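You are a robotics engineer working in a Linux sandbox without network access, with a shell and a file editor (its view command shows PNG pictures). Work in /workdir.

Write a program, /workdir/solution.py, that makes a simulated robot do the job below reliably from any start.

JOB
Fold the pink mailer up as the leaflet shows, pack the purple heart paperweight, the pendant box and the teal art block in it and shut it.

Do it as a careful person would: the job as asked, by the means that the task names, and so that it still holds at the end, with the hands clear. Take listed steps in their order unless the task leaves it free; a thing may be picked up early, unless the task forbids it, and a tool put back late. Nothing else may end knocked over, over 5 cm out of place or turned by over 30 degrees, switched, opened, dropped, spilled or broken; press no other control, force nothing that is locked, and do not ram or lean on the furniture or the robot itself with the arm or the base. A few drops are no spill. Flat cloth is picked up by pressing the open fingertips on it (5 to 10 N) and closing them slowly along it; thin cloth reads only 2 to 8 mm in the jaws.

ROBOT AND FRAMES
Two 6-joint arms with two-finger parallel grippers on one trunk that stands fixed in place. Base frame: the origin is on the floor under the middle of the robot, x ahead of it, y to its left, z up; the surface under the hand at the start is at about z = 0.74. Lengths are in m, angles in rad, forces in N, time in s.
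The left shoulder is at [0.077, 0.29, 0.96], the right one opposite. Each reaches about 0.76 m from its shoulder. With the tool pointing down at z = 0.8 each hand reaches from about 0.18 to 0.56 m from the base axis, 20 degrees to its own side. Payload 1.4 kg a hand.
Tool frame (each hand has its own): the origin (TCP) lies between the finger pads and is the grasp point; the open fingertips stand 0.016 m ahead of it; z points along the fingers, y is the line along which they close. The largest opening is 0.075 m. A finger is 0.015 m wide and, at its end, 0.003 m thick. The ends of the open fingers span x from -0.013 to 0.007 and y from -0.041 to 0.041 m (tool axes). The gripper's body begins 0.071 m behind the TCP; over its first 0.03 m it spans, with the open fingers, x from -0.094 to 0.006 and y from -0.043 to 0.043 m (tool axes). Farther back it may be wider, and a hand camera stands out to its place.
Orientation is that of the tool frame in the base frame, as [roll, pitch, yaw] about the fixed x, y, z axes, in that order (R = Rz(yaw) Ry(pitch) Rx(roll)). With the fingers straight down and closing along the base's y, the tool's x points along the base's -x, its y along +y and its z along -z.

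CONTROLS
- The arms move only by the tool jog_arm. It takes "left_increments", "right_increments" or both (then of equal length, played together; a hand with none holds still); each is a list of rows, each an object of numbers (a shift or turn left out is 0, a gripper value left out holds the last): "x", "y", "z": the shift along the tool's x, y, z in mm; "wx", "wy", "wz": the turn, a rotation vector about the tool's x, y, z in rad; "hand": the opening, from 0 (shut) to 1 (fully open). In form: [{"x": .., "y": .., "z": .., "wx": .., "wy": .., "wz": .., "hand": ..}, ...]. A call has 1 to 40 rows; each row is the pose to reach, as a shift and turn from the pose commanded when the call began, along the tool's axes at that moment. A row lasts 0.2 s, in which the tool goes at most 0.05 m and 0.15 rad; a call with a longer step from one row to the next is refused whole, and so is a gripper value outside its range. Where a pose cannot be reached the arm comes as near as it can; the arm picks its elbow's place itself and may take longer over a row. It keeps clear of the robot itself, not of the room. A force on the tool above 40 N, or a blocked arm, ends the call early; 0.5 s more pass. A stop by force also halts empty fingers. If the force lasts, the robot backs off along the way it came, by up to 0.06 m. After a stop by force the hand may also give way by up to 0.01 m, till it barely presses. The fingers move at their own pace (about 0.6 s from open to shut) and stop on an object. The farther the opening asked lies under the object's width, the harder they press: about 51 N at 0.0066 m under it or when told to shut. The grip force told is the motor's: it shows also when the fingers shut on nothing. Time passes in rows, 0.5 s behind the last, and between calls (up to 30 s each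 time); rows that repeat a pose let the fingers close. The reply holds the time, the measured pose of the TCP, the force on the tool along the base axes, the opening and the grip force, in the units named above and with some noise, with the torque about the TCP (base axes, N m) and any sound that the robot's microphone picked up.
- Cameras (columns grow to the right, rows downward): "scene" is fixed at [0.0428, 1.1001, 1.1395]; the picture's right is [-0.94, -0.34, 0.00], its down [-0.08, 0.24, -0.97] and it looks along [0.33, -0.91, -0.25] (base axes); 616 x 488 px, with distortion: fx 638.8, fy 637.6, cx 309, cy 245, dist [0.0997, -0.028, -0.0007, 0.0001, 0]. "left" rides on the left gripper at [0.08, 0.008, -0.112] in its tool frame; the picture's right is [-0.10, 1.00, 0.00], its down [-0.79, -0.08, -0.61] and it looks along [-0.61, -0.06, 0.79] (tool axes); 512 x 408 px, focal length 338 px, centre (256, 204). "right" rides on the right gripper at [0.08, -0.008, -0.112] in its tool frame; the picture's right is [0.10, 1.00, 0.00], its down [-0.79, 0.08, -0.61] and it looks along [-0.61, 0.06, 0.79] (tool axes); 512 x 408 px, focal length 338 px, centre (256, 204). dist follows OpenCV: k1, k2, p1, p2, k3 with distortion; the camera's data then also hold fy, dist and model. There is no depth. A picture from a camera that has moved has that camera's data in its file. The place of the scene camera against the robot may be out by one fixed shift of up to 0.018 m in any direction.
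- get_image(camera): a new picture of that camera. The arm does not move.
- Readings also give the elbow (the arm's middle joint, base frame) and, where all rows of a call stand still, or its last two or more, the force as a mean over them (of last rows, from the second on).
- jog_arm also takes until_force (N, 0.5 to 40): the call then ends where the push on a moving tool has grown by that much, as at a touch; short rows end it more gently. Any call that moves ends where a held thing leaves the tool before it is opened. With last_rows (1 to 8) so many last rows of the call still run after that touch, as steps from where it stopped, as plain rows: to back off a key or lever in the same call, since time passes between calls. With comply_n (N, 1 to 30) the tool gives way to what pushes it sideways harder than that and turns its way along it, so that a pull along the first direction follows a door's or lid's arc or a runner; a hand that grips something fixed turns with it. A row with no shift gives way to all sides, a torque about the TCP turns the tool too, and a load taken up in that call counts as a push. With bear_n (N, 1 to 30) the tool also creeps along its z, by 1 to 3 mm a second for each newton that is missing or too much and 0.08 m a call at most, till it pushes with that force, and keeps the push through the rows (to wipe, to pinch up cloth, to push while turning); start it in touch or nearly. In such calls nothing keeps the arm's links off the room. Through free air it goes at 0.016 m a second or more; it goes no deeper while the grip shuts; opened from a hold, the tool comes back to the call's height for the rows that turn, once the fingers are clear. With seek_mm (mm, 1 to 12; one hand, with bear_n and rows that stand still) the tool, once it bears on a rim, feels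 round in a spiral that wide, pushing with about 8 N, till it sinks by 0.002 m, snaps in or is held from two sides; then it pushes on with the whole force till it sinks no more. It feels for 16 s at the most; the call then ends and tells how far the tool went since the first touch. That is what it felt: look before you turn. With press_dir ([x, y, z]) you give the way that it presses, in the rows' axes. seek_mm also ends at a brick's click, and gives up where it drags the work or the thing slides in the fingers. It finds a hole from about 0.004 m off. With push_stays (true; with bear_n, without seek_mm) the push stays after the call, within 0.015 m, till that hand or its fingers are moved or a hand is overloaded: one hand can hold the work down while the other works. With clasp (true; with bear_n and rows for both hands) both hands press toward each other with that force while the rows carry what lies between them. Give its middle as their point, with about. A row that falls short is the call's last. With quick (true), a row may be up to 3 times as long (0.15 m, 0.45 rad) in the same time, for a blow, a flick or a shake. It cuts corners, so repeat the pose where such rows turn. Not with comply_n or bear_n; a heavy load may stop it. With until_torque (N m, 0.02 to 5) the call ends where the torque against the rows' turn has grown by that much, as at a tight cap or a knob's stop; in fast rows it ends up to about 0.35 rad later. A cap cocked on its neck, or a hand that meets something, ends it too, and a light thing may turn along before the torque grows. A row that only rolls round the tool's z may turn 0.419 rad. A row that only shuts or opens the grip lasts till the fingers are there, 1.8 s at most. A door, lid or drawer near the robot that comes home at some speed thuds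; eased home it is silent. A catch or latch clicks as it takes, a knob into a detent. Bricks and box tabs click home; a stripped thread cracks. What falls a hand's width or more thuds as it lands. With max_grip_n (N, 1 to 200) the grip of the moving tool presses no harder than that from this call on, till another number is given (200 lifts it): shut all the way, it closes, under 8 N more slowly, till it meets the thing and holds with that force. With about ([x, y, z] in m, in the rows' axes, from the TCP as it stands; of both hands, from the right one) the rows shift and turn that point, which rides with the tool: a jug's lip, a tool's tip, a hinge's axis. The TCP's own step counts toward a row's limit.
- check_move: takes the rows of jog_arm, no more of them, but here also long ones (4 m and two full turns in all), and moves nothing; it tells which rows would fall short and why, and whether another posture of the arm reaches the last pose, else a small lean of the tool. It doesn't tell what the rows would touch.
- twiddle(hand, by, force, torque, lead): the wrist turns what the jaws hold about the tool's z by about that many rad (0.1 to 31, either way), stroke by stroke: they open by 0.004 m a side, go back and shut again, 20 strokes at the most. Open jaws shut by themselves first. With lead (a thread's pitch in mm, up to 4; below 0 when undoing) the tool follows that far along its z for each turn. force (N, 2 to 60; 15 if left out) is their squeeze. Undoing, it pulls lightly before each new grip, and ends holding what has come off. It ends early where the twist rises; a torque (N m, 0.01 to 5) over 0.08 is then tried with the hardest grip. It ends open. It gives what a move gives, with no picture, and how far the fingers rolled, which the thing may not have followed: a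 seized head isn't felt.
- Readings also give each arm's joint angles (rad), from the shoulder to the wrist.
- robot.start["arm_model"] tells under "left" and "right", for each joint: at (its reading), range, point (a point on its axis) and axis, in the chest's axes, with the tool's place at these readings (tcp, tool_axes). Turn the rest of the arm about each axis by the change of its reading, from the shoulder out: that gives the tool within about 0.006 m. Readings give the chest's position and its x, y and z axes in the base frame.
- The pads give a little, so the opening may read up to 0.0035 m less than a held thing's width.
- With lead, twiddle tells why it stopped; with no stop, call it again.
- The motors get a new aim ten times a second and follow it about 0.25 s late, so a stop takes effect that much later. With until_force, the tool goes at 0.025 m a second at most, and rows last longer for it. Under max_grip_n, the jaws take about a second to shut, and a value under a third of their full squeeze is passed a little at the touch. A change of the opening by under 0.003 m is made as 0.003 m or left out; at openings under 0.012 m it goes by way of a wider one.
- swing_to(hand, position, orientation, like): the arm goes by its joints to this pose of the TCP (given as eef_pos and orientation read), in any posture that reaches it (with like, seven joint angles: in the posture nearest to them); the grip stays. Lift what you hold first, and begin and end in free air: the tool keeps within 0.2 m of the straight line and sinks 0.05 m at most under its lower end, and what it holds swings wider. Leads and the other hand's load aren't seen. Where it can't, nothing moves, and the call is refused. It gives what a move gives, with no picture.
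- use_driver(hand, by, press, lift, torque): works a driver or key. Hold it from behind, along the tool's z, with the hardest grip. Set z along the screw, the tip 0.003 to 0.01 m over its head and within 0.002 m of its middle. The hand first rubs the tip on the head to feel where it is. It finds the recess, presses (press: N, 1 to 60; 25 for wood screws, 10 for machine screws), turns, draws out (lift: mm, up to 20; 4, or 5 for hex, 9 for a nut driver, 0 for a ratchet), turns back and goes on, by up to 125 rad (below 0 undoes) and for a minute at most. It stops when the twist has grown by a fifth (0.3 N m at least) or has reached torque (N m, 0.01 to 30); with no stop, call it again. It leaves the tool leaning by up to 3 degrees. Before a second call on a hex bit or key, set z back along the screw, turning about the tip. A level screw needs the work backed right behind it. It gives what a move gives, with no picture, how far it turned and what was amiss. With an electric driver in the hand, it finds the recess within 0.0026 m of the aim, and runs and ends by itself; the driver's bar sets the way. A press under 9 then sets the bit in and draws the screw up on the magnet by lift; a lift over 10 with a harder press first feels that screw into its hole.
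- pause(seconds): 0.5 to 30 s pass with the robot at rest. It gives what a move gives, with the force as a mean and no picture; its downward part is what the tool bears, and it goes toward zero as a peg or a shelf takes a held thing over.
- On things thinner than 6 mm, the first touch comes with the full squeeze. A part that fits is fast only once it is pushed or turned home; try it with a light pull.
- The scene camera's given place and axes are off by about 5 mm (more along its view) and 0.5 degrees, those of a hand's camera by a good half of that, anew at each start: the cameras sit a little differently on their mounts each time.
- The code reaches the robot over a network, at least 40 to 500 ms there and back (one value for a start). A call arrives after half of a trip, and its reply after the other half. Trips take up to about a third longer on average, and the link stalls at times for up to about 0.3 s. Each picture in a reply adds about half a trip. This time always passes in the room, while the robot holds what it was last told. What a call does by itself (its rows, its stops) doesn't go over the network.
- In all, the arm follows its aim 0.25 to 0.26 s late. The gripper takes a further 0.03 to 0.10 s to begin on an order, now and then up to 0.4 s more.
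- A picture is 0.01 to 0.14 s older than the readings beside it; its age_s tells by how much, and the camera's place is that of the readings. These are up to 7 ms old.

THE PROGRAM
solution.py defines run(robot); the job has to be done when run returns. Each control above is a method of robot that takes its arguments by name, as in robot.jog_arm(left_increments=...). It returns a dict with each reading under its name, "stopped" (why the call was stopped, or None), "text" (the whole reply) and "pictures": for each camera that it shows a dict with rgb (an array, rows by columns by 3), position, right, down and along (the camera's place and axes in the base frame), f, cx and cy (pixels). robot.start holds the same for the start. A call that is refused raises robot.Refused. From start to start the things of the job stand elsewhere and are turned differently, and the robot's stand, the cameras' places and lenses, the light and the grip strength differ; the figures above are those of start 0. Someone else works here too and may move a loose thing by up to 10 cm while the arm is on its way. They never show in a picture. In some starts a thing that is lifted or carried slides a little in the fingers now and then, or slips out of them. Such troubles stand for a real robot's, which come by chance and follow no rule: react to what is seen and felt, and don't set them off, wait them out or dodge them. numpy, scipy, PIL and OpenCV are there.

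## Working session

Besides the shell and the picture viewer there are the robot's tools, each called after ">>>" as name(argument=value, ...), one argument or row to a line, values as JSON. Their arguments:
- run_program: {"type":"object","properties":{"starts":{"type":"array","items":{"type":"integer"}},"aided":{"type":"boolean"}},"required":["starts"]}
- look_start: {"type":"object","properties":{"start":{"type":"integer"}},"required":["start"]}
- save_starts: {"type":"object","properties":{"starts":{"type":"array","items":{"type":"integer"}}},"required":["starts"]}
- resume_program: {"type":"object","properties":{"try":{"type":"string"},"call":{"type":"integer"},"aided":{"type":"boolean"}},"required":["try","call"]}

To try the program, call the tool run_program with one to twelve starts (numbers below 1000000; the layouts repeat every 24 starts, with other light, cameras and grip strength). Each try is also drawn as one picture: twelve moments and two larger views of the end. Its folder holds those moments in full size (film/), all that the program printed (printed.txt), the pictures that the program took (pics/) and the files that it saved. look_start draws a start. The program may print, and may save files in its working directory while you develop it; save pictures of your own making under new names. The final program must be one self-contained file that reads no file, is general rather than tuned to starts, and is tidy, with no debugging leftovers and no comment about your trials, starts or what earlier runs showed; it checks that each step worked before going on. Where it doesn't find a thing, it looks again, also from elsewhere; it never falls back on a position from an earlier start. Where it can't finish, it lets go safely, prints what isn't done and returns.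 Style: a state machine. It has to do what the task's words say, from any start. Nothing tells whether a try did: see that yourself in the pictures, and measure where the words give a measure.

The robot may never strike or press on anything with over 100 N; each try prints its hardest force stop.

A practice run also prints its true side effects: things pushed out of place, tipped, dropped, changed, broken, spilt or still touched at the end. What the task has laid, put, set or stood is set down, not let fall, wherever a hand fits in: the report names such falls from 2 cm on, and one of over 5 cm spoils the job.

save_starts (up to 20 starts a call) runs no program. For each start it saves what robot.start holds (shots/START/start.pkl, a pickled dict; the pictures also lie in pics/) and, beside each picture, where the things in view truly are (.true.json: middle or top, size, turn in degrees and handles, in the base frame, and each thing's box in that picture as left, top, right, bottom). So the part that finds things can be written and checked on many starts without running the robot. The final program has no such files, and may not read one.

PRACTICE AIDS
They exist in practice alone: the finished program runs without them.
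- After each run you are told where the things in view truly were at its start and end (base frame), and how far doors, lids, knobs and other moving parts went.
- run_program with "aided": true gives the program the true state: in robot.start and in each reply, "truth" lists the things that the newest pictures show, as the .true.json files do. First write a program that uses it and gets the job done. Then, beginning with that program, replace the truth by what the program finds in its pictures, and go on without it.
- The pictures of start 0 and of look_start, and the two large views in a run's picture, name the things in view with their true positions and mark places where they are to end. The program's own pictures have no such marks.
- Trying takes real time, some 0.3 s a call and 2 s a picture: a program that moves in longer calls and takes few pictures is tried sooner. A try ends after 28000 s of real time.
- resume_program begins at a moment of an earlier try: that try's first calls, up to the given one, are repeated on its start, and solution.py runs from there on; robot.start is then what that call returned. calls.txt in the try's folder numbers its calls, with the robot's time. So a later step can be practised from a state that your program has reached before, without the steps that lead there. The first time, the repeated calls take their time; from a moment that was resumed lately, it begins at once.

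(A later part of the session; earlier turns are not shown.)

```bash
cd /workdir && cat s/card.py s/hand.py s/vision.py
```

```text
# The mailer's frame: origin under the middle of its floor, x along the long side, y towards the lid.
THICK = .003
HALF_X, HALF_Y, WALL = .0882, .0515, .058


def mirrored(points):
    return [(-x, y) for x, y in reversed(points)]


def build_panels():
    """For each panel: its parent, a point on its crease, the crease's axis and its outline in the flat blank (mm)."""
    def whole(half):
        return half + mirrored(half)

    ear = [(85, 53.8), (126.5, 54.3), (131.3, 58.5), (131, 93.2), (108, 106.5), (85, 107.8)]
    panels = {
        'floor': (None, (0, 0), (1, 0), whole([(88.2, -51.5), (88.2, 51.5)])),
        'front': ('floor', (0, -51.5), (-1, 0), whole([(.1, -99.5), (6.2, -101.5), (9.6, -105.5), (10.5, -110), (85, -110), (85, -51.5)])),
        'back': ('floor', (0, 51.5), (1, 0), whole([(85, 51.5), (85, 109.4)])),
        'lid': ('back', (0, 109.4), (1, 0), whole([(77, 109.4), (77, 208.5)])),
        'tuck': ('lid', (0, 208.5), (1, 0), whole([(73.4, 208.5), (73.3, 243), (71.2, 248.9), (68.2, 253.4), (61.6, 258.8), (56, 261.7)]))}
    for tag, g in (('R', 1), ('L', -1)):
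        side = {
            'front ear': ('front', 85, [(x, -y) for x, y in reversed(ear)]),
            'back ear': ('back', 85, ear),
            'outer': ('floor', 88.2, [(88.2, -53.3), (146.4, -53.3), (146.4, 53.3), (88.2, 53.3)]),
            'top': ('outer' + tag, 146.4, [(146.4, -49.2), (153.2, -49.2), (153.2, 49.2), (146.4, 49.2)]),
            'inner': ('top' + tag, 153.2, [(153.2, -49.2), (210.5, -46.2), (210.5, 46.2), (153.2, 49.2)]),
            'wing': ('lid', 77, [(77, 111.5), (88.6, 114), (100.3, 121.3), (110.5, 131.7), (119.3, 143.5), (125.6, 154.7), (125.5, 186.7), (77, 203.5)])}
        for name, (parent, x, outline) in side.items():
            panels[name + tag] = (parent, (g * x, 0), (0, -g), outline if g > 0 else mirrored(outline))
    return {name: (parent, np.array([*point, 1.5]) / 1000, np.array([*axis, 0.]), np.array(outline) / 1000)
            for name, (parent, point, axis, outline) in panels.items()}


PANELS = build_panels()
CREASES = list(PANELS)[1:]


def panel_poses(angles):
    """Where each panel of the flat blank has gone, in the mailer's frame (angles in degrees)."""
    poses = {None: np.eye(4)}
    for name, (parent, point, axis, _) in PANELS.items():
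        poses[name] = poses[parent] @ hinge(point, axis, angles.get(name, 0.) * DEG)
    return poses


def flat_rim(step=.004):
    """Points on the rim of the flat blank, with their outward normals."""
    outlines = [panel[3].astype('f4') for panel in PANELS.values()]
    points, normals = [], []
    for outline in outlines:
        for a, b in zip(outline, np.roll(outline, -1, 0)):
            count = int(np.linalg.norm(b - a) / step + .5)
            normal = unit([b[1] - a[1], a[0] - b[0]])
            for p in a + (np.arange(count)[:, None] + .5) / max(count, 1) * (b - a):
                probe = tuple((p + .004 * normal).tolist())
                if all(cv2.pointPolygonTest(o, probe, True) < -.002 for o in outlines):
                    points.append([*p, THICK])
                    normals.append([*normal, 0])
    return np.array(points), np.array(normals)


RIM, RIM_NORMAL = flat_rim()


def on_table(x, y, yaw):
    return pose(rot([0, 0, yaw]), [x, y, TABLE])


class Mailer:
    """What is known of the mailer: its place (x, y, yaw) and the angles of its creases (degrees)."""

    def __init__(self, place, angles=None, tipped=0.):
        self.place, self.tipped = np.array(place, float), tipped
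        self.angles = dict.fromkeys(PANELS, 0.) | (angles or {})

    @property
    def frame(self):
        return on_table(*self.place)

    def panel(self, name, angles=None):
        """Pose of a panel in the mailer's frame, with some creases at other angles."""
        return panel_poses(self.angles | (angles or {}))[name]

    def poses(self):
        """Poses of all panels in the base frame."""
        tipped = hinge([0, HALF_Y, 0], [-1, 0, 0], self.tipped * DEG)
        return self.frame @ tipped @ np.array(list(panel_poses(self.angles).values())[1:])


UP = np.array([0, 0, 1.])
X, Y = np.eye(3)[:2]
TIP = np.array([.003, 0, .016])
FULL_GAP = .075


def mm(*values):
    return np.array(values, float) / 1000


def shift(vector):
    return pose(p=vector)


def hand_pose(point, pointing, closing, on=TIP):
    """Tool pose whose fingers point and close as given, with the tool's point `on` at `point`."""
    z = unit(pointing)
    y = unit(np.asarray(closing, float) - z * (z @ closing))
    R = np.array([np.cross(y, z), y, z]).T
    return pose(R, np.asarray(point) - R @ on)


def drawn_back(T, distance):
    return T @ shift([0, 0, -distance])


def lean(towards, degrees):
    """The direction that leans from straight down towards a level direction."""
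    return np.cos(degrees * DEG) * -UP + np.sin(degrees * DEG) * unit([*towards[:2], 0])


def sweep(first, last, step):
    return np.linspace(first, last, int(abs(last - first) / step) + 2)


class Room:
    frame = np.eye(4)


ROOM = Room()


class Hand:
    """One hand, moved about in the frame of a thing. Its sign is that of the mailer's x on its side."""

    def __init__(self, rig, side, thing):
        self.rig, self.side, self.arm, self.thing = rig, side, rig[side], thing
        self.sign, self.tag = (1, 'R') if side == 'right' else (-1, 'L')

    @property
    def goal(self):
        """The pose to which the hand was last sent."""
        return inv(self.thing.frame) @ self.arm.goal

    def where(self, on=TIP):
        return apply(inv(self.thing.frame) @ self.arm.loaded(), on)

    def rows(self, poses, gaps=None, pushes=(0, 0, 0)):
        """Rows through these poses; the joints are led on by as much as they give under the pushes."""
        frame, q, rows = self.thing.frame, self.arm.aim_q, []
        hands = np.broadcast_to(self.arm.hand if gaps is None else np.divide(gaps, FULL_GAP), len(poses))
        for T, hand, push in zip(poses, hands, np.broadcast_to(pushes, (len(poses), 3))):
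            q, short = self.arm.solve(frame @ T, q)
            if short > .004:
                raise Failure(f'the {self.side} hand cannot reach {np.round((frame @ T)[:3, 3], 3)}')
            rows.append((q + self.arm.give(q, frame[:3, :3] @ push), float(hand), frame @ T))
        return rows

    def follow(self, poses, gaps=None, pushes=(0, 0, 0), **options):
        self.rig.play({self.side: self.rows(poses, gaps, pushes)}, **options)

    def line(self, *goals, speed=.16):
        """Poses, one for each row, along straight lines through the goals."""
        poses = [self.goal]
        for B in goals:
            A = poses[-1]
            seconds = max(np.linalg.norm(B[:3, 3] - A[:3, 3]) / speed, np.linalg.norm(rotvec(A[:3, :3].T @ B[:3, :3])) / .6)
            count = max(1, int(np.ceil(seconds / .2)))
            poses += [blend(A, B, (k + 1) / count) for k in range(count)]
        return poses

    def go(self, *goals, gap=None, speed=.16):
        self.follow(self.line(*goals, speed=speed), gap)

    def swing(self, T):
        q, short = self.arm.solve(self.thing.frame @ T, self.arm.chain.at)
        if short > .004:
            raise Failure(f'the {self.side} hand cannot reach {np.round((self.thing.frame @ T)[:3, 3], 3)}')
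        self.rig.swing(self.side, q)

    def grip(self, gap, force=200):
        self.rig.play({self.side: [(self.arm.aim_q, gap / FULL_GAP, self.arm.goal)] * 2}, max_grip_n=force)

    def press(self, T, force, aside=(0, 0, 0), gap=0.):
        """Set the fingertips down at T and bear on it with this force, then push aside as well."""
        self.go(shift(.03 * UP) @ T, shift(.006 * UP) @ T, gap=gap)
        push = .7 * force
        self.follow([shift(.003 * UP) @ T] + [T] * 4, pushes=np.outer([0, .2, .6, 1, 1], -push * UP))
        push += np.clip(.7 * (force - self.arm.force[2]), -.4 * force, .4 * force)
        self.follow([T] * 3, pushes=np.outer([.4, .8, 1], aside) - push * UP)

    def pinch(self, T, gap=.035, force=45, approach=.06):
        """Take hold of card at T."""
        self.go(drawn_back(T, approach), gap=gap)
        self.go(T, speed=.09)
        self.grip(0, force)
        if not .0012 < self.arm.gap < .013:
            raise Failure(f'the {self.side} hand did not get hold of the card')

    def let_go(self, gap=.03, back=.06):
        self.grip(gap)
        self.go(drawn_back(self.goal, back))

    def free(self):
        """Stop pushing, wherever the hand is, let go and draw back."""
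        here = inv(self.thing.frame) @ self.arm.loaded()
        self.follow([here] * 2)
        if .001 < self.arm.gap < .02:
            self.grip(self.arm.gap + .02)
        if self.where()[2] < .17:
            self.go(drawn_back(here, .07))


FINGER = np.array([(5, 0, 16), (5, 3, 16), (6, 0, -60), (6, 24, -58), (-15, 0, 0), (-95, 0, -52), (-95, 20, -60)]) / 1000
PALM = np.array([(x, y, z) for x in (-94, 8) for y in (-75, 75) for z in (-66, -85)]) / 1000


class View:
    """A picture of a hand camera, with the joint readings at which it was taken."""

    def __init__(self, picture, arm):
        self.arm, self.gap = arm, arm.gap
        self.f, self.centre = picture['f'], np.array([picture['cx'], picture['cy']])
        axes = Rot.from_matrix(np.array([picture['right'], picture['down'], picture['along']]).T).as_matrix()
        self.q = arm.chain.ik(pose(axes, picture['position']) @ inv(MOUNT[arm.side]), arm.q)[0]
        self.sag = arm.sag(self.q)
        self.rgb = cv2.GaussianBlur(picture['rgb'].astype('f4'), (0, 0), .7)
        logs = np.log(cv2.GaussianBlur(self.rgb, (0, 0), .7) + 3)
        self.red, self.yellow = logs[..., 0] - logs[..., 1], logs[..., 1] - logs[..., 2]
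        self.bright = self.rgb.max(2)
        self.pink = (self.red > .17) & (self.red < 1.1) & (self.yellow > -.13) & (self.yellow < .1 + .2 * self.red) & (self.bright > 45)
        self.blue = (self.red < -.04) & (self.red > -.33) & (self.yellow < .05) & (self.yellow > -.25) & (self.bright > 45)
        self.foreign = ~self.pink & (self.bright > 45) & ((self.red < .06) | (self.yellow > .25 + .2 * self.red))

    def free(self):
        """Where the camera sees past its own gripper."""
        mask = np.ones(self.bright.shape, 'u1')
        for part in [PALM] + [(FINGER + [0, self.gap / 2, 0]) * [1, sign, 1] for sign in (1, -1)]:
            cv2.fillConvexPoly(mask, cv2.convexHull(self.pixels(apply(inv(self.arm.mount()), part)).astype('i4')), 0)
        return cv2.erode(mask, np.ones((5, 5))) > 0

    def camera(self, error=None):
        return self.arm.tool(self.q, error, self.sag) @ self.arm.mount(error)

    def pixels(self, points):
        """Pixels of points in the camera's frame."""
        return points[..., :2] / np.maximum(points[..., 2:], 1e-3) * self.f + self.centre

    def project(self, points):
        return self.pixels(apply(inv(self.camera()), points))

    def on_plane(self, pixels, z):
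        """Where the rays of these pixels meet the level plane at height z."""
        C = self.camera()
        pixels = np.asarray(pixels, float)
        rays = np.concatenate([(pixels - self.centre) / self.f, np.ones(pixels.shape[:-1] + (1,))], -1) @ C[:3, :3].T
        return C[:3, 3] + rays * ((z - C[2, 3]) / np.minimum(rays[..., 2:], -1e-3))


def sample(image, pixels, outside=0.):
    return map_coordinates(image, [pixels[..., 1], pixels[..., 0]], order=1, cval=outside, output=float)


def find_blank(view):
    """Rough place (x, y, yaw) of the flat blank on the table, and how well it matches."""
    cell, half = .005, 56
    xs, ys = np.arange(-.1, 1., cell), np.arange(-.6, .6, cell)
    grid = np.stack([*np.meshgrid(xs, ys), np.full((len(ys), len(xs)), TABLE)], -1)
    local = apply(inv(view.camera()), grid)
    evidence = sample(view.pink.astype('f4') - view.blue, view.pixels(local)) * (local[..., 2] > .05)
    best = (-np.inf, None)
    for yaw in np.arange(0, 360, 4) * DEG:
        shape = np.zeros((2 * half + 1,) * 2, 'u1')
        for panel in PANELS.values():
            corners = panel[3] @ rot([0, 0, yaw])[:2, :2].T / cell + half
            cv2.fillPoly(shape, [np.round(corners).astype('i4')], 1)
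        kernel = 2. * shape - cv2.dilate(shape, np.ones((11, 11)))
        score = cv2.filter2D(evidence.astype('f4'), -1, kernel.astype('f4'), borderType=cv2.BORDER_CONSTANT) / shape.sum()
        row, col = np.unravel_index(score.argmax(), score.shape)
        if score[row, col] > best[0]:
            best = score[row, col], np.array([xs[col], ys[row], yaw])
    return best[1], best[0]


def rim_edges(view, T, reach):
    """Where the picture turns from pink to table, across the rim of the blank at T in the camera's frame."""
    at = view.pixels(apply(T, RIM))
    along = view.pixels(apply(T, RIM + np.cross([0, 0, .001], RIM_NORMAL))) - at
    across = np.c_[along[:, 1], -along[:, 0]] / (np.linalg.norm(along, axis=1)[:, None] + 1e-9)
    across *= np.sign(((view.pixels(apply(T, RIM + .001 * RIM_NORMAL)) - at) * across).sum(1))[:, None]
    steps = np.arange(-reach - 3, reach + 3.1, .5)
    probes = at[:, None] + steps[:, None] * across[:, None]
    redness = sample(view.rgb[..., 0] - view.rgb[..., 2], probes)
    framed = (sample(view.pink.astype('f4'), probes[:, :-12]) > .5) & (sample(view.blue.astype('f4'), probes[:, 12:]) > .5)
    drop = (redness[:, 4:-8] - redness[:, 8:-4]) * framed
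    steps = steps[6:-6]
    k = np.clip(np.argmax(drop * np.exp(-.5 * (steps / reach) ** 2), 1), 1, len(steps) - 2)
    a, b, c = (drop[np.arange(len(k)), k + d] for d in (-1, 0, 1))
    good = (a > 0) & (c > 0) & (b >= a) & (b >= c) & (b > 8)
    offset = steps[k] + .25 * (a - c) / np.minimum(a - 2 * b + c, -1e-6)
    return RIM[good], (at + offset[:, None] * across)[good], across[good]


def nudge(x):
    return pose(rot(x[:3]), x[3:6])


def fit_blank(view, mailer):
    """Pose of the flat blank in the camera's frame and the weights of that measurement, or None."""
    T = inv(view.camera()) @ mailer
    for reach in (36, 28, 20, 12, 6, 3, 3):
        points, found, across = rim_edges(view, T, reach)
        if len(points) < 45:
            return None

        def gaps(x):
            return ((view.pixels(apply(nudge(x) @ T, points)) - found) * across).sum(1)

        fit = least_squares(lambda x: np.r_[gaps(x), x[:3] * reach * 3, x[3:] * reach * 100], np.zeros(6),
                            loss='cauchy', f_scale=max(.5, reach / 6), max_nfev=12)
        T = nudge(fit.x) @ T
    rest = gaps(np.zeros(6))
    if np.median(np.abs(rest)) > .5:
        return None
    J = np.array([(gaps(d) - rest) / 1e-5 for d in np.eye(6) * 1e-5]).T
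    spread = np.linalg.inv(J.T @ J / len(J) * 12 + np.eye(6)) * .3 ** 2 + np.diag([.001 ** 2] * 3 + [.0002 ** 2] * 3)
    return T, np.linalg.cholesky(np.linalg.inv(spread)).T


def apex(gap, sign):
    """The end of one finger as its camera sees it, in the tool's frame."""
    return np.array([.0045, sign * (gap / 2 + .0013), .016])


def find_apexes(views):
    """Pixels of both fingers' ends, from pictures taken at one opening."""
    view = views[0]
    image = np.percentile([v.bright for v in views], 70, axis=0).astype('f4')
    to_camera = inv(MOUNT[view.arm.side])
    found = []
    for sign in (1, -1):
        tip, root = view.pixels(apply(to_camera, apex(view.gap, sign) + [[0, 0, 0], [0, sign * .001, -.015]]))
        ahead = unit(tip - root)
        steps = np.arange(-26, 26, .25)
        grid = tip + np.stack(np.meshgrid(steps, steps), -1)
        patch = sample(image, grid)
        dark = patch < (np.percentile(patch, 5) + np.percentile(patch, 65)) / 2
        _, labels, stats, _ = cv2.connectedComponentsWithStats(dark.astype('u1'))
        finger = grid[labels == 1 + stats[1:, cv2.CC_STAT_AREA].argmax()]
        lead = finger @ ahead
        end = finger[lead > lead.max() - 3].mean(0)
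        found.append(end + ahead * (np.percentile(lead[lead > lead.max() - 3], 92) - end @ ahead))
    return np.array(found)
```

```bash
cd /workdir && cat s/calib.py s/track.py s/rest.py s/lid.py
```

```text
def viewing_pose(side, place, target, heading):
    """Tool pose that puts the camera at place, looking at target, with the picture's down towards heading."""
    along = unit(np.asarray(target) - place)
    down = np.array([np.cos(heading), np.sin(heading), 0])
    down = unit(down - along * (down @ along))
    return pose(np.array([np.cross(down, along), down, along]).T, place) @ inv(MOUNT[side])


def park_pose(side):
    return pose(DOWN, [.26, .36 if side == 'left' else -.36, .98])


def adjust(rig, sightings, place, apexes=()):
    """Fit both arms' errors and the blank's place to all sightings of it; return that place."""
    def misfit(x):
        errors = dict(zip(SIDES, x[3:].reshape(2, -1) * Arm.SPREAD))
        mailer = on_table(*(place + x[:3] * .01))
        parts = [x[3:]]
        for view, T, weights in sightings:
            E = inv(view.camera(errors[view.arm.side])) @ mailer @ inv(T)
            e = weights @ np.r_[cv2.Rodrigues(E[:3, :3])[0].ravel(), E[:3, 3]]
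            parts.append(e / (1 + e @ e / 30) ** .25)
        for view, pixels in apexes:
            tips = apply(inv(view.arm.mount(errors[view.arm.side])), [apex(view.gap, 1), apex(view.gap, -1)])
            e = (view.pixels(tips) - pixels).ravel() / .4
            parts.append(e / (1 + e @ e / 100) ** .25)
        return np.concatenate(parts)

    x = np.concatenate([np.zeros(3)] + [rig[side].error / Arm.SPREAD for side in SIDES])
    fit = least_squares(misfit, x, max_nfev=8)
    for side, error in zip(SIDES, fit.x[3:].reshape(2, -1)):
        rig[side].error = error * Arm.SPREAD
    print('adjust', len(sightings), round(fit.cost, 1))
    return place + fit.x[:3] * .01


def survey(rig):
    """Find the blank and calibrate both arms on it."""
    for side in SIDES:
        rig.swing(side, rig[side].solve(park_pose(side))[0])
    sightings, apexes, place = [], [], None
    for side, g in zip(SIDES, (1, -1)):
        arm = rig[side]
        rig.swing(side, arm.solve(pose(DOWN, [.3, g * .04, 1.]))[0])
        view = rig.look(side)
        rough, score = find_blank(view)
        print(side, 'rough', rough, score)
        place = rough if place is None else place
        seen = fit_blank(view, on_table(*rough))
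        if seen:
            sightings.append((view, *seen))
            place = adjust(rig, sightings, place, apexes)
        middle = apply(on_table(*place), [0, .03, 0])
        for dx, dy, z, heading in ((-.18, .0, .26, 0), (-.2, .16, .28, -.6), (-.05, .2, .27, -1.5), (-.1, .1, .36, -1.),
                                   (-.16, -.1, .3, .5), (-.06, -.12, .3, 1.3), (-.12, .05, .3, 1.), (.0, .1, .3, -1.7),
                                   (-.24, .05, .22, .0), (-.1, .0, .34, -.2)):
            T = viewing_pose(side, middle + [dx, g * dy, z], middle + [.04, 0, 0], g * heading)
            q, short = arm.solve(T, arm.chain.at)
            T = arm.tool(q)
            if short > .03 or T[2, 3] < TABLE + .08:
                continue
            try:
                rig.swing(side, np.clip(q, arm.chain.range[:, 0] + .03, arm.chain.range[:, 1] - .03))
            except rig.robot.Refused:
                continue
            view = rig.look(side)
            seen = fit_blank(view, on_table(*place))
            if seen:
                sightings.append((view, *seen))
        views = [view for view, _, _ in sightings if view.arm is arm]
        apexes.append((views[0], find_apexes(views)))
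        place = adjust(rig, sightings, place, apexes)
        rig.swing(side, arm.solve(park_pose(side), arm.chain.at)[0])
    return place, sightings


SLABS = [np.vstack([np.c_[panel[3], np.full(len(panel[3]), z)] for z in (0, THICK)]) for panel in PANELS.values()]


class Sketch:
    """A view, made ready for comparing it with drawings of the mailer."""

    def __init__(self, view, shrink):
        def small(image):
            return cv2.resize(image.astype('f4'), None, fx=1 / shrink, fy=1 / shrink, interpolation=cv2.INTER_AREA)

        self.to_camera = inv(view.camera())
        self.f, self.centre = view.f / shrink, (view.centre + .5) / shrink - .5
        free = view.free()
        self.pink = small(view.pink & free)
        self.evidence = self.pink - small(view.foreign & free)
        self.shade = small(np.log(view.rgb[..., 0] + 5))
        self.shade -= (self.shade * self.pink).sum() / (self.pink.sum() + 1)
        steps = [np.abs(np.diff(self.shade, axis=axis)) for axis in (0, 1)]
        free = small(free) > .9
        self.edges = [(np.minimum(step / .15, 1) - .35) * seen for step, seen in zip(steps, (free[1:] & free[:-1], free[:, 1:] & free[:, :-1]))]
        rows, columns = self.pink.shape
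        self.rays = (np.arange(columns) - self.centre[0]) / self.f, (np.arange(rows)[:, None] - self.centre[1]) / self.f
        self.shrink = shrink

    def draw(self, poses):
        """Which panel shows in each pixel."""
        drawing, nearness = np.zeros(self.pink.shape, 'u1'), np.zeros(self.pink.shape, 'f4')
        for label, (T, slab) in enumerate(zip(self.to_camera @ poses, SLABS), 1):
            points = apply(T, slab)
            near = 1 / np.maximum(points[:, 2], .02)
            pixels = points[:, :2] * near[:, None] * self.f + self.centre
            low, high = np.maximum(pixels.min(0), 0).astype(int), np.minimum(pixels.max(0) + 2, drawing.shape[::-1]).astype(int)
            if (high <= low).any():
                continue
            box = np.s_[low[1]:high[1], low[0]:high[0]]
            aside = pixels - pixels.mean(0)
            corners = ((pixels - low - .8 * aside / (np.hypot(*aside.T)[:, None] + .1)) * 16).astype('i4')
            normal, distance = T[:3, 2], T[:3, 2] @ points[[0, -1]].mean(0)
            patch = np.zeros(drawing[box].shape, 'u1')
            cv2.fillConvexPoly(patch, cv2.convexHull(corners), label, shift=4)
            plane = (normal[0] * self.rays[0][box[1]] + normal[1] * self.rays[1][box[0]] + normal[2]) / (distance + 1e-9)
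            plane = np.clip(plane, near.min(), near.max())
            shown = (patch > 0) & (plane > nearness[box])
            drawing[box][shown], nearness[box][shown] = patch[shown], plane[shown]
        return drawing

    def match(self, poses, labels):
        """How well a drawing covers the pink, explains its shades and follows its edges (in full-size pixels)."""
        drawing = self.draw(poses)
        inside = np.flatnonzero(drawing)
        faces, pink = drawing.ravel()[inside], self.pink.ravel()[inside]
        counts, sums = np.bincount(faces, pink), np.bincount(faces, pink * self.shade.ravel()[inside])
        area = self.evidence.ravel()[inside].sum() + 2 * (sums ** 2 / (counts + 3)).sum()
        drawing = cv2.LUT(drawing, labels)
        edges = self.edges[0][drawing[1:] != drawing[:-1]].sum() + self.edges[1][drawing[:, 1:] != drawing[:, :-1]].sum()
        return area * self.shrink ** 2 + 3 * edges * self.shrink


def match(sketches, mailer):
    poses, labels = mailer.poses(), np.arange(256, dtype='u1')
    for k, name in enumerate(CREASES, 2):
        if abs(mailer.angles[name]) < 20:
            labels[k] = labels[list(PANELS).index(PANELS[name][0]) + 1]
    return sum(sketch.match(poses, labels) for sketch in sketches)


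def spread(*names, over=range(-16, 130, 8)):
    return {name: [{name: angle} for angle in over] for name in names}


SHAPES = {**spread('front', 'back', over=range(0, 110, 6)),
          **spread(*[name + tag for name in ('front ear', 'back ear', 'wing') for tag in 'LR']),
          'tipped': [{'back': angle, 'tipped': tipped} for angle in range(0, 60, 6) for tipped in (0, angle)],
          'lid': [{'lid': lid, 'tuck': tuck} for lid in range(-30, 91, 10) for tuck in range(-15, 106, 15)],
          **{'side' + tag: [{'outer' + tag: outer, 'top' + tag: .45 * curl, 'inner' + tag: .55 * curl}
                            for outer in range(0, 91, 10) for curl in range(0, 181, 20)] for tag in 'LR'}}
SLIDES = [{'x': 1}, {'y': 1}, {'yaw': .5}, {'x': .7, 'y': .7}, {'x': .7, 'y': -.7}, {'y': 1, 'yaw': .5}, {'y': 1, 'yaw': -.5}]
SWAYS = [{'back': 1, 'tipped': 1}, {'back': 1, 'lid': -1.5}, {'lid': 1, 'tuck': -2.5}] + [
    {a + tag: 2, b + tag: -2} for a, b in (('outer', 'top'), ('top', 'inner')) for tag in 'LR']
JUMPS = [[{'x': x, 'y': y} for x in range(-96, 97, 32) for y in range(-96, 97, 32)], [{'yaw': yaw} for yaw in range(-48, 49, 12)]]


def moved(state, step, size=1.):
    return state | {name: state[name] + size * value for name, value in step.items()}


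def climb(score, state, steps, sizes):
    """Better the state along each of the steps in turn, at sizes that grow smaller."""
    best = score(state)
    for size in sizes:
        for step in steps:
            start = best
            for way in (size, -size):
                while (value := score(moved(state, step, way))) > best:
                    best, state = value, moved(state, step, way)
                if best > start:
                    break
    return state


def track(views, mailer, parts, hoped):
    """The mailer as the views show it. Only its place and the named parts may have changed, at best to the hoped angles."""
    coarse, fine = ([Sketch(view, shrink) for view in views] for shrink in (4, 2))
    loose = sorted({name for part in parts for name in SHAPES[part][0]})
    bends = [{name: 1.5} for name in loose] + [step for step in SWAYS if set(step) <= set(loose)]
    before = dict(zip(('x', 'y', 'yaw'), mailer.place / [.001, .001, DEG]), tipped=mailer.tipped, **mailer.angles)

    def as_mailer(state):
        return Mailer([state['x'] / 1000, state['y'] / 1000, state['yaw'] * DEG], {name: state[name] for name in CREASES}, max(state['tipped'], 0))

    def fit(guess):
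        def scorer(sketches):
            return lambda state: match(sketches, as_mailer(state)) - 120 * sum(min(abs(state[name] - guess[name]) / 25, 1) for name in loose)

        score, state = scorer(coarse), guess
        for jumps in JUMPS:
            state = max((moved(state, jump) for jump in jumps), key=score)
        for sizes in ((16, 8, 4, 2), (8, 4, 2)):
            state = climb(score, state, SLIDES, sizes)
            for part in parts:
                state = max([state] + [state | shape for shape in SHAPES[part]], key=score)
        return as_mailer(climb(scorer(fine), state, SLIDES + bends, (4, 2, 1, 1, .5)))

    return max((fit(guess) for guess in [before | hoped] + [before] * bool(hoped)), key=lambda found: match(fine, found))


def rest_pose(sign):
    """Where a hand waits and looks at the mailer, in the mailer's frame."""
    heading = unit([-sign, .8, 0])
    return hand_pose(mm(sign * 165, -70, 215), lean(heading, 10), np.cross(UP, heading))


def drag(rig, mailer, place, press=9.):
    """Slide the flat blank to a place, with a fingertip of each hand on it."""
    first, last = mailer.frame, on_table(*place)
    across = blend(first, last, .5)[1, :3]
    pairs = [(mm(-120, 0, 3), mm(120, 0, 3)), (mm(0, -85, 3), mm(0, 155, 3)), (mm(-105, -75, 3), mm(105, 75, 3)), (mm(-105, 75, 3), mm(105, -75, 3))]
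    points = sorted(max(pairs, key=lambda pair: abs(unit(pair[0] - pair[1]) @ across)), key=lambda point: -point @ across)
    hands = [Hand(rig, side, ROOM) for side in SIDES]
    ways = [[hand_pose(apply(blend(first, last, s), point), lean([.6, hand.sign, 0], 12), Y) for s in np.linspace(0, 1, 14)] for hand, point in zip(hands, points)]
    pushes = [press * (.65 * unit(way[-1][:3, 3] - way[0][:3, 3] + 1e-6) - UP) for way in ways]

    def both(rows):
        rig.play({hand.side: rows(hand, way, push) for hand, way, push in zip(hands, ways, pushes)})

    for hand, way in zip(hands, ways):
        hand.swing(shift(.06 * UP) @ way[0])
    both(lambda hand, way, _: hand.rows(hand.line(shift(.006 * UP) @ way[0]), 0.))
    both(lambda hand, way, _: hand.rows([shift(.003 * UP) @ way[0], way[0], way[0]], pushes=np.outer([0, -.5, -1], press * UP)))
    both(lambda hand, way, push: hand.rows(way, pushes=push))
    for _ in range(2):
        for hand, way, push in zip(hands, ways, pushes):
            aside = (push + 150 * (apply(way[-1], TIP) - hand.where()))[:2]
            push[:2] = aside * min(1, .8 * press / np.linalg.norm(aside))
        both(lambda hand, way, push: hand.rows([way[-1]] * 2, pushes=push))
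    both(lambda hand, way, _: hand.rows([way[-1]] + hand.line(shift(.08 * UP) @ way[-1])))
    mailer.place = np.array(place, float)


class Closer(Folder):
    """The moves that shut the folded mailer. One hand bears on a side wall meanwhile."""

    @contextmanager
    def borne_on(self, hand, gap=.04, y=-15):
        T = hand_pose(mm(hand.sign * 85, y, 61), lean(-hand.sign * X, 55), -hand.sign * Y)
        hand.go(shift(mm(hand.sign * 45, -20, 70)) @ T, gap=gap)
        hand.press(T, 19, gap=gap)
        yield
        hand.go(T, shift(mm(hand.sign * 5, 0, 15)) @ T, shift(mm(hand.sign * 50, -20, 60)) @ T)

    def wing(self, hand):
        """Turn a wing in with the wrist, then squeeze it against the lid so that its crease sets."""
        name, h = 'wing' + hand.tag, hand.sign

        def on_wing(angle):
            return self.mailer.panel(name, {name: angle}) @ hand_pose(mm(h * 103, 167.4, 1.5), [-h * np.sin(55 * DEG), -np.cos(55 * DEG), 0], h * UP)

        def astride(x, y):
            return self.mailer.panel('lid') @ hand_pose(mm(h * x, 155, 53 - y), [-h * np.sin(62 * DEG), -np.cos(62 * DEG), 0], h * UP)

        with self.borne_on(self.other(hand)):
            first = self.mailer.angles[name]
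            if first < 45:
                hand.go(shift(mm(0, -40, 0)) @ drawn_back(on_wing(first), .075), gap=.037)
                hand.pinch(on_wing(first), .037, 30)
                hand.follow([on_wing(a) for a in np.r_[sweep(first, 108, 7), 108, sweep(108, 60, 8)]])
                hand.let_go(.022, .04)
            hand.go(shift(mm(0, 0, 10)) @ astride(135, 10), astride(115, 41), gap=.036)
            hand.go(astride(48, 41), speed=.06)
            hand.follow([astride(48, y) for y in (43, 45, 47, 47)], 0., max_grip_n=12)
            self.rig.pause(3)
            hand.follow([astride(48, y) for y in (45, 43, 41, 41)], .036)
            hand.go(astride(130, 41), speed=.08)
            hand.go(astride(150, 0))

    def crease_tuck(self):
        """Take the tuck flap by its edge and turn it forward with the wrist, while the lid leans back."""
        def at(angles):
            return self.mailer.panel('tuck', dict(zip(('lid', 'tuck'), angles))) @ hand_pose(
                mm(-25, 238, 1.5), [np.cos(48 * DEG), -np.sin(48 * DEG), 0], -UP)

        first, most, last = (self.mailer.angles['lid'], self.mailer.angles['tuck']), (-38, 116), (4, 70)
        with self.borne_on(self.right):
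            self.left.pinch(at(first), .04, 30, .05)
            self.left.follow([at(angles) for angles in np.linspace(first, most, 18)])
            self.rig.pause(10)
            self.left.follow([at(angles) for angles in np.linspace(most, last, 7)])
            self.left.let_go(.024, .05)
            self.rest(self.left)

    def shut(self):
        """Straddle the tuck flap's crease: one finger bends the flap in behind the front wall, the other presses the lid home."""
        def tips(lid, tuck):
            return [tip_on(name, self.mailer, 0, y, 0, {'lid': lid, 'tuck': tuck}) for name, y in (('lid', 182), ('tuck', 238))]

        def at(point, finger, slope, gap):
            turn = rot(X * slope)
            return hand_pose(point, turn @ lean(X, 45), turn @ Y, TIP + [0, finger * gap / 2, 0])

        def leading(angles):
            on_lid, on_tuck = tips(*angles)
            span = on_lid - on_tuck
            slope, gap = max(np.arctan2(span[2], span[1]), -15 * DEG), np.linalg.norm(span)
            levers = [(tips(*(angles + step))[1] - on_tuck)[1:] / DEG for step in np.eye(2)]
            moments = np.clip((angles - first) / 35, 0, 1) * [.17, .13]
            return at(on_tuck, -1, slope, gap), gap, np.r_[0, np.linalg.solve(levers, moments)]

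        hand = self.left
        first = lid, tuck = np.array([self.mailer.angles['lid'], self.mailer.angles['tuck']])
        stops = [first, (np.clip(lid + 4, 30, 48), tuck + 6), (47, max(tuck + 8, 88)), (50, 104), (52, 114), (61, 113), (68, 108)]
        poses, gaps, pushes = zip(*[leading(angles) for a, b in zip(stops, stops[1:]) for angles in np.linspace(a, b, 6, endpoint=False)])
        lids = np.r_[68, 68, 69, np.linspace(70, 91, 8)]
        opening = np.interp(lids, [68, 76], [gaps[-1] + .006, .068])
        with self.borne_on(self.right, .065, -8):
            hand.go(shift(.045 * UP) @ poses[0], shift(.006 * UP) @ poses[0], gap=gaps[0])
            hand.follow(poses, gaps, pushes, max_grip_n=12)
            hand.follow([at(tips(a, 90)[0], 1, np.interp(a, [68, 80], [30, 8]) * DEG, gap) for a, gap in zip(lids, opening)], opening, -4 * UP)
            hand.follow([hand.goal] * 3, pushes=-6 * UP)
            hand.go(drawn_back(hand.goal, .09))
            self.rest(hand)
```

```bash
cd /workdir && cat s/fold.py d/dev0.py d/f1.py
```

```text
def tip_on(name, mailer, x, y, off, angles):
    """The point that lies `off` outside a panel at (x, y) of the flat blank (mm), in the mailer's frame."""
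    return apply(mailer.panel(name, angles), mm(x, y, -off))


class Flap:
    """A flap of the blank that is lifted from the table by the side of the shut fingers at its edge."""

    def __init__(self, hand, crease, inward, length, closing, aside):
        self.hand, self.crease, self.inward, self.length, self.closing, self.aside = hand, crease, inward, length, closing, aside
        self.on = TIP + [0, np.sign(closing @ inward) * .0015, 0]

    def along(self, angle):
        """From the flap's edge to its crease."""
        return self.inward * np.cos(angle * DEG) - UP * np.sin(angle * DEG)

    def edge(self, angle):
        return self.crease - self.length * self.along(angle)

    def pose(self, point, forward, aside):
        return hand_pose(point, forward * self.inward - UP + aside * self.aside, self.closing, self.on)

    def pry(self, preload, top=28):
        """Lift the flat flap a little way by friction, so that it keeps a bend; tell whether the finger kept its edge."""
        def at(angle, outside=0., height=0.):
            return self.pose(self.edge(angle) - outside * self.inward + height * UP, -np.tan((2 + .62 * angle) * DEG), .3)

        hand = self.hand
        hand.go(at(0, .005, .03), at(0, .005, .006), gap=0)
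        hand.follow([at(0, .005, z) for z in (.003, 0, 0)], pushes=np.outer([0, 0, -6], UP))
        height = hand.where(self.on)[2]
        hand.follow([at(0, d, height) for d in (.005, .002, 0, 0, 0)], pushes=np.outer([0, .3, .6, 1, 1], preload * self.inward) - 5 * UP)
        for angles in np.split(np.linspace(0, top, 9)[1:], [5]):
            hand.follow([at(a, 0, height) for a in angles], pushes=[preload * self.along(a) + 1.5 * UP for a in angles])
            kept = (hand.where(self.on) - self.edge(angles[-1])) @ self.inward < .013
            if not kept:
                break
            hand.rig.pause(4)
        hand.go(hand.goal, at(0, .012, .03))
        return kept

    def fold(self, first, top, preload):
        """Fold the flap from where it stands to well past upright, and hold it there till the crease has set."""
        overlap = min(.012, self.edge(first)[2] - .001)

        def at(angle, away=(0, 0, 0)):
            over = np.clip((angle - 80) / 25, 0, 1)
            face = self.edge(angle) + .011 * self.along(angle) + .003 * self.along(angle + 90)
            point = (self.edge(angle) - overlap * UP) * (1 - over) + face * over
            return self.pose(point + away, np.interp(angle, [10, 50, 130], [0, .2, .3]), np.interp(angle, [35, 110], [.3, .85]))

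        def push(angle):
            return preload * np.clip((70 - angle) / 35, 0, 1) * self.along(angle) + (2.5 + 2 * (angle > 135)) * self.along(angle - 90)

        outside = -(.008 + first * .0002) * self.inward
        self.hand.go(at(first, outside + .04 * UP), at(first, outside), gap=0)
        self.hand.follow([at(first, outside / 2)] + [at(first)] * 3, pushes=np.outer([0, .4, .8, 1], preload * self.inward))
        angles = sweep(first, top, 6)[1:]
        self.hand.follow([at(a) for a in angles], pushes=[push(a) for a in angles])
        self.hand.rig.pause(10)
        self.hand.go(*[at(a) for a in sweep(top, 80, 10)], at(80, -.015 * self.inward + .03 * UP))


class Folder:
    """The moves that fold the mailer. One hand always holds it while the other works."""

    def __init__(self, rig, mailer):
        self.rig, self.mailer = rig, mailer
        self.left, self.right = (Hand(rig, side, mailer) for side in SIDES)

    def other(self, hand):
        return self.left if hand is self.right else self.right

    def hold_down(self, x, y, aside, back=0., force=19):
        self.right.press(hand_pose(mm(x, y, 3), lean([-1, -back, 0], 42), -Y), force, aside)

    def leave_floor(self):
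        self.right.go(shift(mm(20, 0, 60)) @ self.right.goal, shift(mm(110, -35, 110)) @ self.right.goal)

    def stand_up(self, name, flap, preload):
        first = self.mailer.angles[name]
        if first > 9 or any(flap.pry(preload) for _ in range(3)):
            flap.fold(max(first, 12), 158, .7 * preload)
        self.leave_floor()

    def front_wall(self):
        self.hold_down(12, 26, -5 * Y, .4)
        self.stand_up('front', Flap(self.left, mm(-48, -51.5, 0), Y, .0585, Y, X), 9)

    def handle(self):
        """Stand the left back ear up, as a handle for the back wall."""
        self.hold_down(60, 75, -3 * X)
        self.stand_up('back earL', Flap(self.left, mm(-85, 75, 0), X, .0463, -X, .6 * Y), 7)

    def on_handle(self, back):
        point = tip_on('back earL', self.mailer, -111, 85, -1.5, {'back': back, 'back earL': 90})
        return hand_pose(point, lean(Y, back + self.wrist_lead), -X)

    def turn_back_wall(self, angle, down=6):
        angles = sweep(self.mailer.angles['back'], angle, 5)
        self.left.follow([self.on_handle(a) for a in [*angles, angle]], pushes=-down * UP)
        self.mailer.angles['back'] = angle

    def hold_back_wall(self):
        """Take the back wall by its ear and turn it as far towards upright as the wrist goes; tell where it will spring back to."""
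        first = self.mailer.angles['back']
        self.wrist_lead = max(13 - 1.3 * first, -43)
        self.left.pinch(self.on_handle(first), approach=.035)
        self.turn_back_wall(min(91, 53 - self.wrist_lead))
        return .6 * self.mailer.angles['back'] - 7

    def drop_back_wall(self, angle):
        self.turn_back_wall(angle + 2, 0)
        self.left.let_go(back=.035)
        self.mailer.angles['back'] = angle

    def raise_back_wall(self):
        """Ratchet the back wall up: each stroke starts from where the last one sprang back to."""
        self.hold_down(30, 0, (0, 0, 0), force=10)
        while self.mailer.angles['back'] < 38:
            sprung = self.hold_back_wall()
            self.rig.pause(7)
            self.drop_back_wall(sprung)
        self.left.free()
        self.leave_floor()

    def hold_front_wall(self, hand):
        def at(angle):
            return self.mailer.panel('front', {'front': angle}) @ hand_pose(
                mm(hand.sign * 45, -90, 1.5), [-hand.sign * np.sin(40 * DEG), np.cos(40 * DEG), 0], -hand.sign * UP)

        hand.pinch(at(self.mailer.angles['front']))
        hand.follow([at(90)] * 2, pushes=-7 * UP)
        self.mailer.angles['front'] = 90

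    def ear(self, hand, wall, top=172):
        """Fold an ear in with the shut fingers, from outside. The back wall, which nothing holds, sways with the push."""
        name, h = f'{wall} ear{hand.tag}', hand.sign
        heading = [-h, .2, 0]

        def at(angle, away=(0, 0, 0)):
            back = np.interp(angle, [-20, 70, 165], [self.mailer.angles['back'], 75, 65])
            point = tip_on(name, self.mailer, h * 116, 86.5 if wall == 'back' else -86.5, 5.5, {name: angle, 'back': back})
            return hand_pose(point + mm(*away), lean(heading, 38), np.cross(UP, heading))

        self.hold_front_wall(self.other(hand))
        first = min(self.mailer.angles[name] - 28, 55)
        hand.go(at(first, (h * 50, -15, 60)), at(first, (h * 35, 0, 0)), gap=0)
        hand.follow(hand.line(at(first)) + [at(a) for a in sweep(first, top, 10)] + [at(top)])
        self.rig.pause(10)
        hand.go(at(120), at(95), at(95, (h * 30, 0, 50)))
        self.rest(hand)
        self.other(hand).free()

    def astride(self, hand, z, x=85., y=-12, tilt=27):
        return hand_pose(mm(hand.sign * x, y, z), lean(Y, tilt), -X)

    def on_roll(self, hand, outer, curl, tilt, gap, off):
        """The finger that leads the side flap, `off` outside it near its edge."""
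        h, tag = hand.sign, hand.tag
        point = tip_on('inner' + tag, self.mailer, h * 196.5, -12, off, {'outer' + tag: outer, 'top' + tag: curl / 2, 'inner' + tag: curl / 2})
        turn = rot(Y * h * tilt * DEG)
        return hand_pose(point, turn @ lean(Y, 27), turn @ -X, TIP + [0, h * gap / 2, 0])

    def roll(self, hand):
        """Roll a side wall over the ears. The other hand, which holds the mailer, tips it so that a finger gets under the flap."""
        holder, h = self.other(hand), hand.sign
        held = holder.goal
        tipped = hinge(mm(-h * 88, 0, 0), Y, -h * 7 * DEG) @ held
        under = self.on_roll(hand, 15, 0, 45, 0, 14)
        hand.go(shift(mm(h * 40, 0, 60)) @ under, shift(mm(h * 40, 0, 0)) @ under, gap=0)
        holder.go(tipped, speed=.05)
        hand.go(under, speed=.08)
        holder.follow([blend(tipped, held, .5), held, held], pushes=np.outer([0, -3, -8], UP))
        hand.follow([self.on_roll(hand, a, 0, 45, 0, 2 + 14 * np.tan(max(0, 55 - a) * DEG)) for a in np.linspace(15, 90, 12)])
        curls = np.r_[10:171:10, 175, 175]
        gaps = np.interp(curls, [0, 20, 80, 110, 140, 160, 175], [0, 0, .07, .065, .045, .03, .018])
        hand.follow([self.on_roll(hand, 90, c, np.interp(c, [0, 100, 130], [45, 8, 0]), g, 1) for c, g in zip(curls, gaps)], gaps)
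        self.mailer.angles |= {name + hand.tag: 90 for name in ('outer', 'top', 'inner')}

    def reroll(self, hand):
        """Gather a side wall that has sprung half open between the open fingers."""
        h = hand.sign

        def at(x, z, tilt, gap):
            turn = rot(Y * h * tilt * DEG)
            return hand_pose(mm(h * x, -12, z), turn @ lean(Y, 27), turn @ -X, TIP - [0, h * gap / 2, 0])

        hand.go(at(160, 100, 32, FULL_GAP), at(150, 30, 32, FULL_GAP), gap=FULL_GAP)
        hand.go(at(90, 33, 32, FULL_GAP), speed=.06)
        steps = np.linspace(0, 3, 18)
        gaps = np.interp(steps, [0, 1, 2, 3], [FULL_GAP, .046, .038, .018])
        hand.follow([at(90, np.interp(s, [2, 3], [33, 22]), np.interp(s, [1, 2], [32, 0]), gap) for s, gap in zip(steps, gaps)], gaps)

    def seat(self, hand):
        """Squeeze the roll till its tab is over the slot, and stroke the inner wall down with a light grip till the tab clicks."""
        clicks = self.rig.clicks
        for force in (6, 9, 4, 7, 11):
            with suppress(Failure):
                self.squeeze(hand)
                for _ in range(4):
                    hand.follow([self.astride(hand, 26, 84)] * 3, max_grip_n=force)
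                    if hand.arm.squeeze < force + 4:
                        break
                hand.follow([self.astride(hand, z, 84) for z in (23, 20, 16, 12, 9, 9)], pushes=-4 * UP)
            if self.rig.clicks > clicks:
                break
            hand.follow([self.astride(hand, 26, 82)] * 3, .018)
        hand.let_go(back=.07)

    def squeeze(self, hand):
        for _ in range(3):
            hand.follow([self.astride(hand, 26, 82)] * 4, 0., max_grip_n=200)
            self.rig.pause(1.5)
            if hand.arm.gap < .012:
                return
        raise Failure('the side wall does not close up')

    def rest(self, *hands):
        for hand in hands:
            hand.go(rest_pose(hand.sign), gap=FULL_GAP)

    def withdraw(self):
        """Let go of whatever the hands hold and bring them to rest."""
        for hand in (self.right, self.left):
            with suppress(Failure):
                hand.free()
        self.rest(self.right, self.left)

    def side_wall(self, hand):
        if hand is self.right:
            self.hold_back_wall()
        else:
            self.right.pinch(self.astride(self.right, 36, y=10, tilt=47))
        if self.mailer.angles['outer' + hand.tag] < 25:
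            self.roll(hand)
        else:
            self.reroll(hand)
        self.seat(hand)
        self.rest(hand)
        self.other(hand).free()


import pickle, base64, sys, copy
np.set_printoptions(precision=3, suppress=True, linewidth=200)
SHORT = {'front wall': 'F', 'back wall': 'B', 'lid': 'lid', 'tuck flap': 'tuck', 'left front ear': 'feL', 'right front ear': 'feR', 'left back ear': 'beL', 'right back ear': 'beR',
         'left outer wall': 'oL', 'right outer wall': 'oR', 'left wall top': 'tL', 'right wall top': 'tR', 'left inner wall': 'iL', 'right inner wall': 'iR', 'left lid wing': 'wL', 'right lid wing': 'wR'}
NAME = dict(F='front', B='back', lid='lid', tuck='tuck', **{a + t: b + t for a, b in dict(fe='front ear', be='back ear', o='outer', t='top', i='inner', w='wing').items() for t in 'LR'})
HIDE = {'call', 'play', 'follow', 'run', 'wrapped', '<listcomp>', '<genexpr>', '<module>', 'main', 'step'}
class Log:
    def __init__(self, robot, base=0):
        self.r = robot; self.start = robot.start; self.Refused = robot.Refused; self.log = [('start', {}, robot.start)]; self.n = base; self.last = robot.start; self.marks = {}
        self.lines = []; self.known = {}; self.shown = {}; self.rig = None; self.mailer = None; self.film = None; self.M = None
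    def note(self, *a):
        self.lines.append('      # ' + ' '.join(str(x) for x in a))
    def __getattr__(self, name):
        def call(**k):
            f = sys._getframe(1); names = []
            while f is not None and f.f_globals is globals():
                if f.f_code.co_name not in HIDE: names.append(f.f_code.co_name)
                f = f.f_back
            self.n += 1
            r = getattr(self.r, name)(**k); self.log.append((name, k, r)); self.last = r; r['n'] = self.n; r['where'] = '.'.join(names[::-1][-4:])
            s = f"{self.n:4d} {r.get('clock', 0) or 0:5.0f} {r['where']}"
            for t in r.get('truth', []):
                if 'now' in t and t['name'].startswith('pink mailer '): self.known[SHORT[t['name'][12:]]] = t['now']
                if t['name'] == 'pink mailer': self.M = (*t['centre'][:2], t['yaw'], t['tilt'])
            ch = {n: v for n, v in self.known.items() if abs(v - self.shown.get(n, 0)) > 1.5}; self.shown.update(ch)
            s += ' | ' + ' '.join(f'{n}={v:.0f}' for n, v in ch.items())
            if self.M and self.M != self.shown.get('M'): s += f' M={self.M[0]*1e3:.0f},{self.M[1]*1e3:.0f},{self.M[2]:.0f},t{self.M[3]}'; self.shown['M'] = self.M
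            if name == 'get_image' and self.rig:
                r['arms'] = {sd: dict(error=a.error.copy(), q=a.q.copy(), gap=a.gap) for sd, a in self.rig.arms.items()}; r['known'] = dict(self.known); r['M'] = self.M
                if self.mailer: r['belief'] = (self.mailer.place.copy(), dict(self.mailer.angles))
            if any('heard' in l for l in r['text'].split('\n')): s += ' ' + ' '.join(l for l in r['text'].split('\n') if 'heard' in l)
            if r['stopped']: s += ' STOP ' + r['stopped']; print('STOP', self.n, r['where'], r['stopped'][:90])
            self.lines.append(s); self.moved = [sd for sd in SIDES if sd + '_increments' in k or k.get('hand') == sd]
            return r
        return call
    def save(self):
        pickle.dump(self.log, open('log.pkl', 'wb')); pickle.dump(self.marks, open('marks.pkl', 'wb')); open('trace.txt', 'w').write('\n'.join(self.lines) + '\n')

def _wrap():
    play = Rig.play
    def wrapped(self, rows, **o):
        L = self.robot; L.rig = self
        try: play(self, rows, **o)
        finally:
            M = L.mailer.frame if L.mailer else np.eye(4)
            for sd in rows:
                a = self[sd]; p = apply(inv(M) @ a.loaded(), [.003, 0, .016]); g = apply(inv(M) @ a.goal, [.003, 0, .016])
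                L.lines[-1] += f" |{sd[0]} {np.round(p * 1e3).astype(int)} d{np.round((p - g) * 1e3).astype(int)} g{a.gap * 1e3:.1f}/{L.last.get(sd + '_finger_force', 0):.0f} F{np.linalg.norm(a.force):.0f}"
            if L.film:
                for c in L.film(list(rows), L.last.get('where', '')): L.get_image(camera=c); L.lines.pop() if L.lines[-1].endswith('| ') else None
    Rig.play = wrapped
_wrap()

def mark(rig, name, **state):
    r = rig.robot
    r.marks[name] = dict(n=r.n, start={k: v for k, v in r.start.items() if k not in ('pictures', 'truth')}, clicks=rig.clicks, known=dict(r.known), M=r.M,
                         arms={s: dict(error=a.error, aim=a.aim, aim_q=a.aim_q, hand=a.hand, q=a.q, gap=a.gap, force=a.force, goal=a.goal) for s, a in rig.arms.items()}, state=pickle.loads(pickle.dumps(state)))
    r.lines.append(f'MARK {name} {r.n}')

def restore(robot):
    m = pickle.loads(base64.b64decode(RESUME)); robot = Log(robot, m['n']); robot.start = m['start']; rig = Rig(robot); robot.rig = rig
    robot.known = dict(m.get('known', {})); robot.M = m.get('M'); rig.clicks = m.get('clicks', 0)
    for s in SIDES:
        rig[s].__dict__.update(m['arms'][s])
        if 'goal' not in m['arms'][s]: rig[s].goal = rig[s].tool(rig[s].aim_q)
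    return rig, m['state']

def angles_known(rig):
    return {NAME[k]: v for k, v in rig.robot.known.items()}

MOCK = False
def inspect(F):
    rig = F.rig
    for h in (F.left, F.right): rig.look(h.side)
    rig.robot.get_image(camera='scene')
    if MOCK: return
    F.mailer.angles |= angles_known(rig)
    M = rig.robot.M
    if M and not hasattr(F, 'M0'): F.M0, F.p0 = M, F.mailer.place.copy()
    if M: F.mailer.place = F.p0 + (np.array(M[:3]) - F.M0[:3]) * [1, 1, DEG]
    print(rig.robot.n, ' '.join(f'{k}={v:.0f}' for k, v in rig.robot.known.items() if abs(v) > 2), M)

def run(robot):
    rig, st = restore(robot)
    F = Closer(rig, Mailer(st['place'], st.get('angles'))); rig.robot.mailer = F.mailer; F.__dict__.update(st.get('extra', {})); A = F.mailer.angles; L, R = F.left, F.right
    rig.robot.film = lambda sides, w: ['scene'] if any(k in w for k in ('fold', '.ear', 'roll', 'seat', 'wing', 'lid', 'tuck', 'shut')) and not w.endswith('.go') and 'press' not in w else []
    S = [('drag', lambda: A['front'] > 5 or 'drag' in tries, lambda: drag(rig, F.mailer, [.412, 0, -90 * DEG]), {}),
         ('front', lambda: A['front'] > 75, F.front_wall, {'front': 90}),
         ('handle', lambda: A['back earL'] > 75, F.handle, {'back earL': 90}),
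         ('back', lambda: A['back'] > 33, F.raise_back_wall, {'back': 55}),
         ('beR', lambda: A['back earR'] > 75, lambda: F.ear(R, 'back'), {'back earR': 90}),
         ('feR', lambda: A['front earR'] > 75, lambda: F.ear(R, 'front'), {'front earR': 90}),
         ('feL', lambda: A['front earL'] > 75, lambda: F.ear(L, 'front'), {'front earL': 90}),
         ('sideR', lambda: A['topR'] > 72 and A['outerR'] > 80, lambda: F.side_wall(R), {}),
         ('sideL', lambda: A['topL'] > 72 and A['outerL'] > 80, lambda: F.side_wall(L), {}),
         ('wR', lambda: A['wingR'] > 85, lambda: F.wing(R), {'wingR': 96}),
         ('wL', lambda: A['wingL'] > 85, lambda: F.wing(L), {'wingL': 96}),
         ('crease', lambda: A['tuck'] > 45, F.crease_tuck, {'lid': -4, 'tuck': 66}),
         ('shut', lambda: A['lid'] > 84, F.shut, {'lid': 90, 'tuck': 90})]
    tries = {}
    try:
        inspect(F)
        while True:
            todo = [s for s in S if not s[1]()]
            if not todo: break
            name, _, act, fake = todo[0]; tries[name] = tries.get(name, 0) + 1
            mark(rig, name + str(tries[name]), place=F.mailer.place, angles=A, extra={k: getattr(F, k) for k in ('M0', 'p0') if hasattr(F, k)})
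            if tries[name] > (1 if name.startswith('side') else 2): break
            try: act(); F.rest(R, L)
            except Failure as e: print('FAILED', name, str(e)[:70]); rig.robot.note('FAILED', e); F.withdraw()
            inspect(F)
            if MOCK: A |= fake
        mark(rig, 'end', place=F.mailer.place, angles=A, extra={k: getattr(F, k) for k in ('M0', 'p0') if hasattr(F, k)})
    finally:
        rig.robot.save()
```

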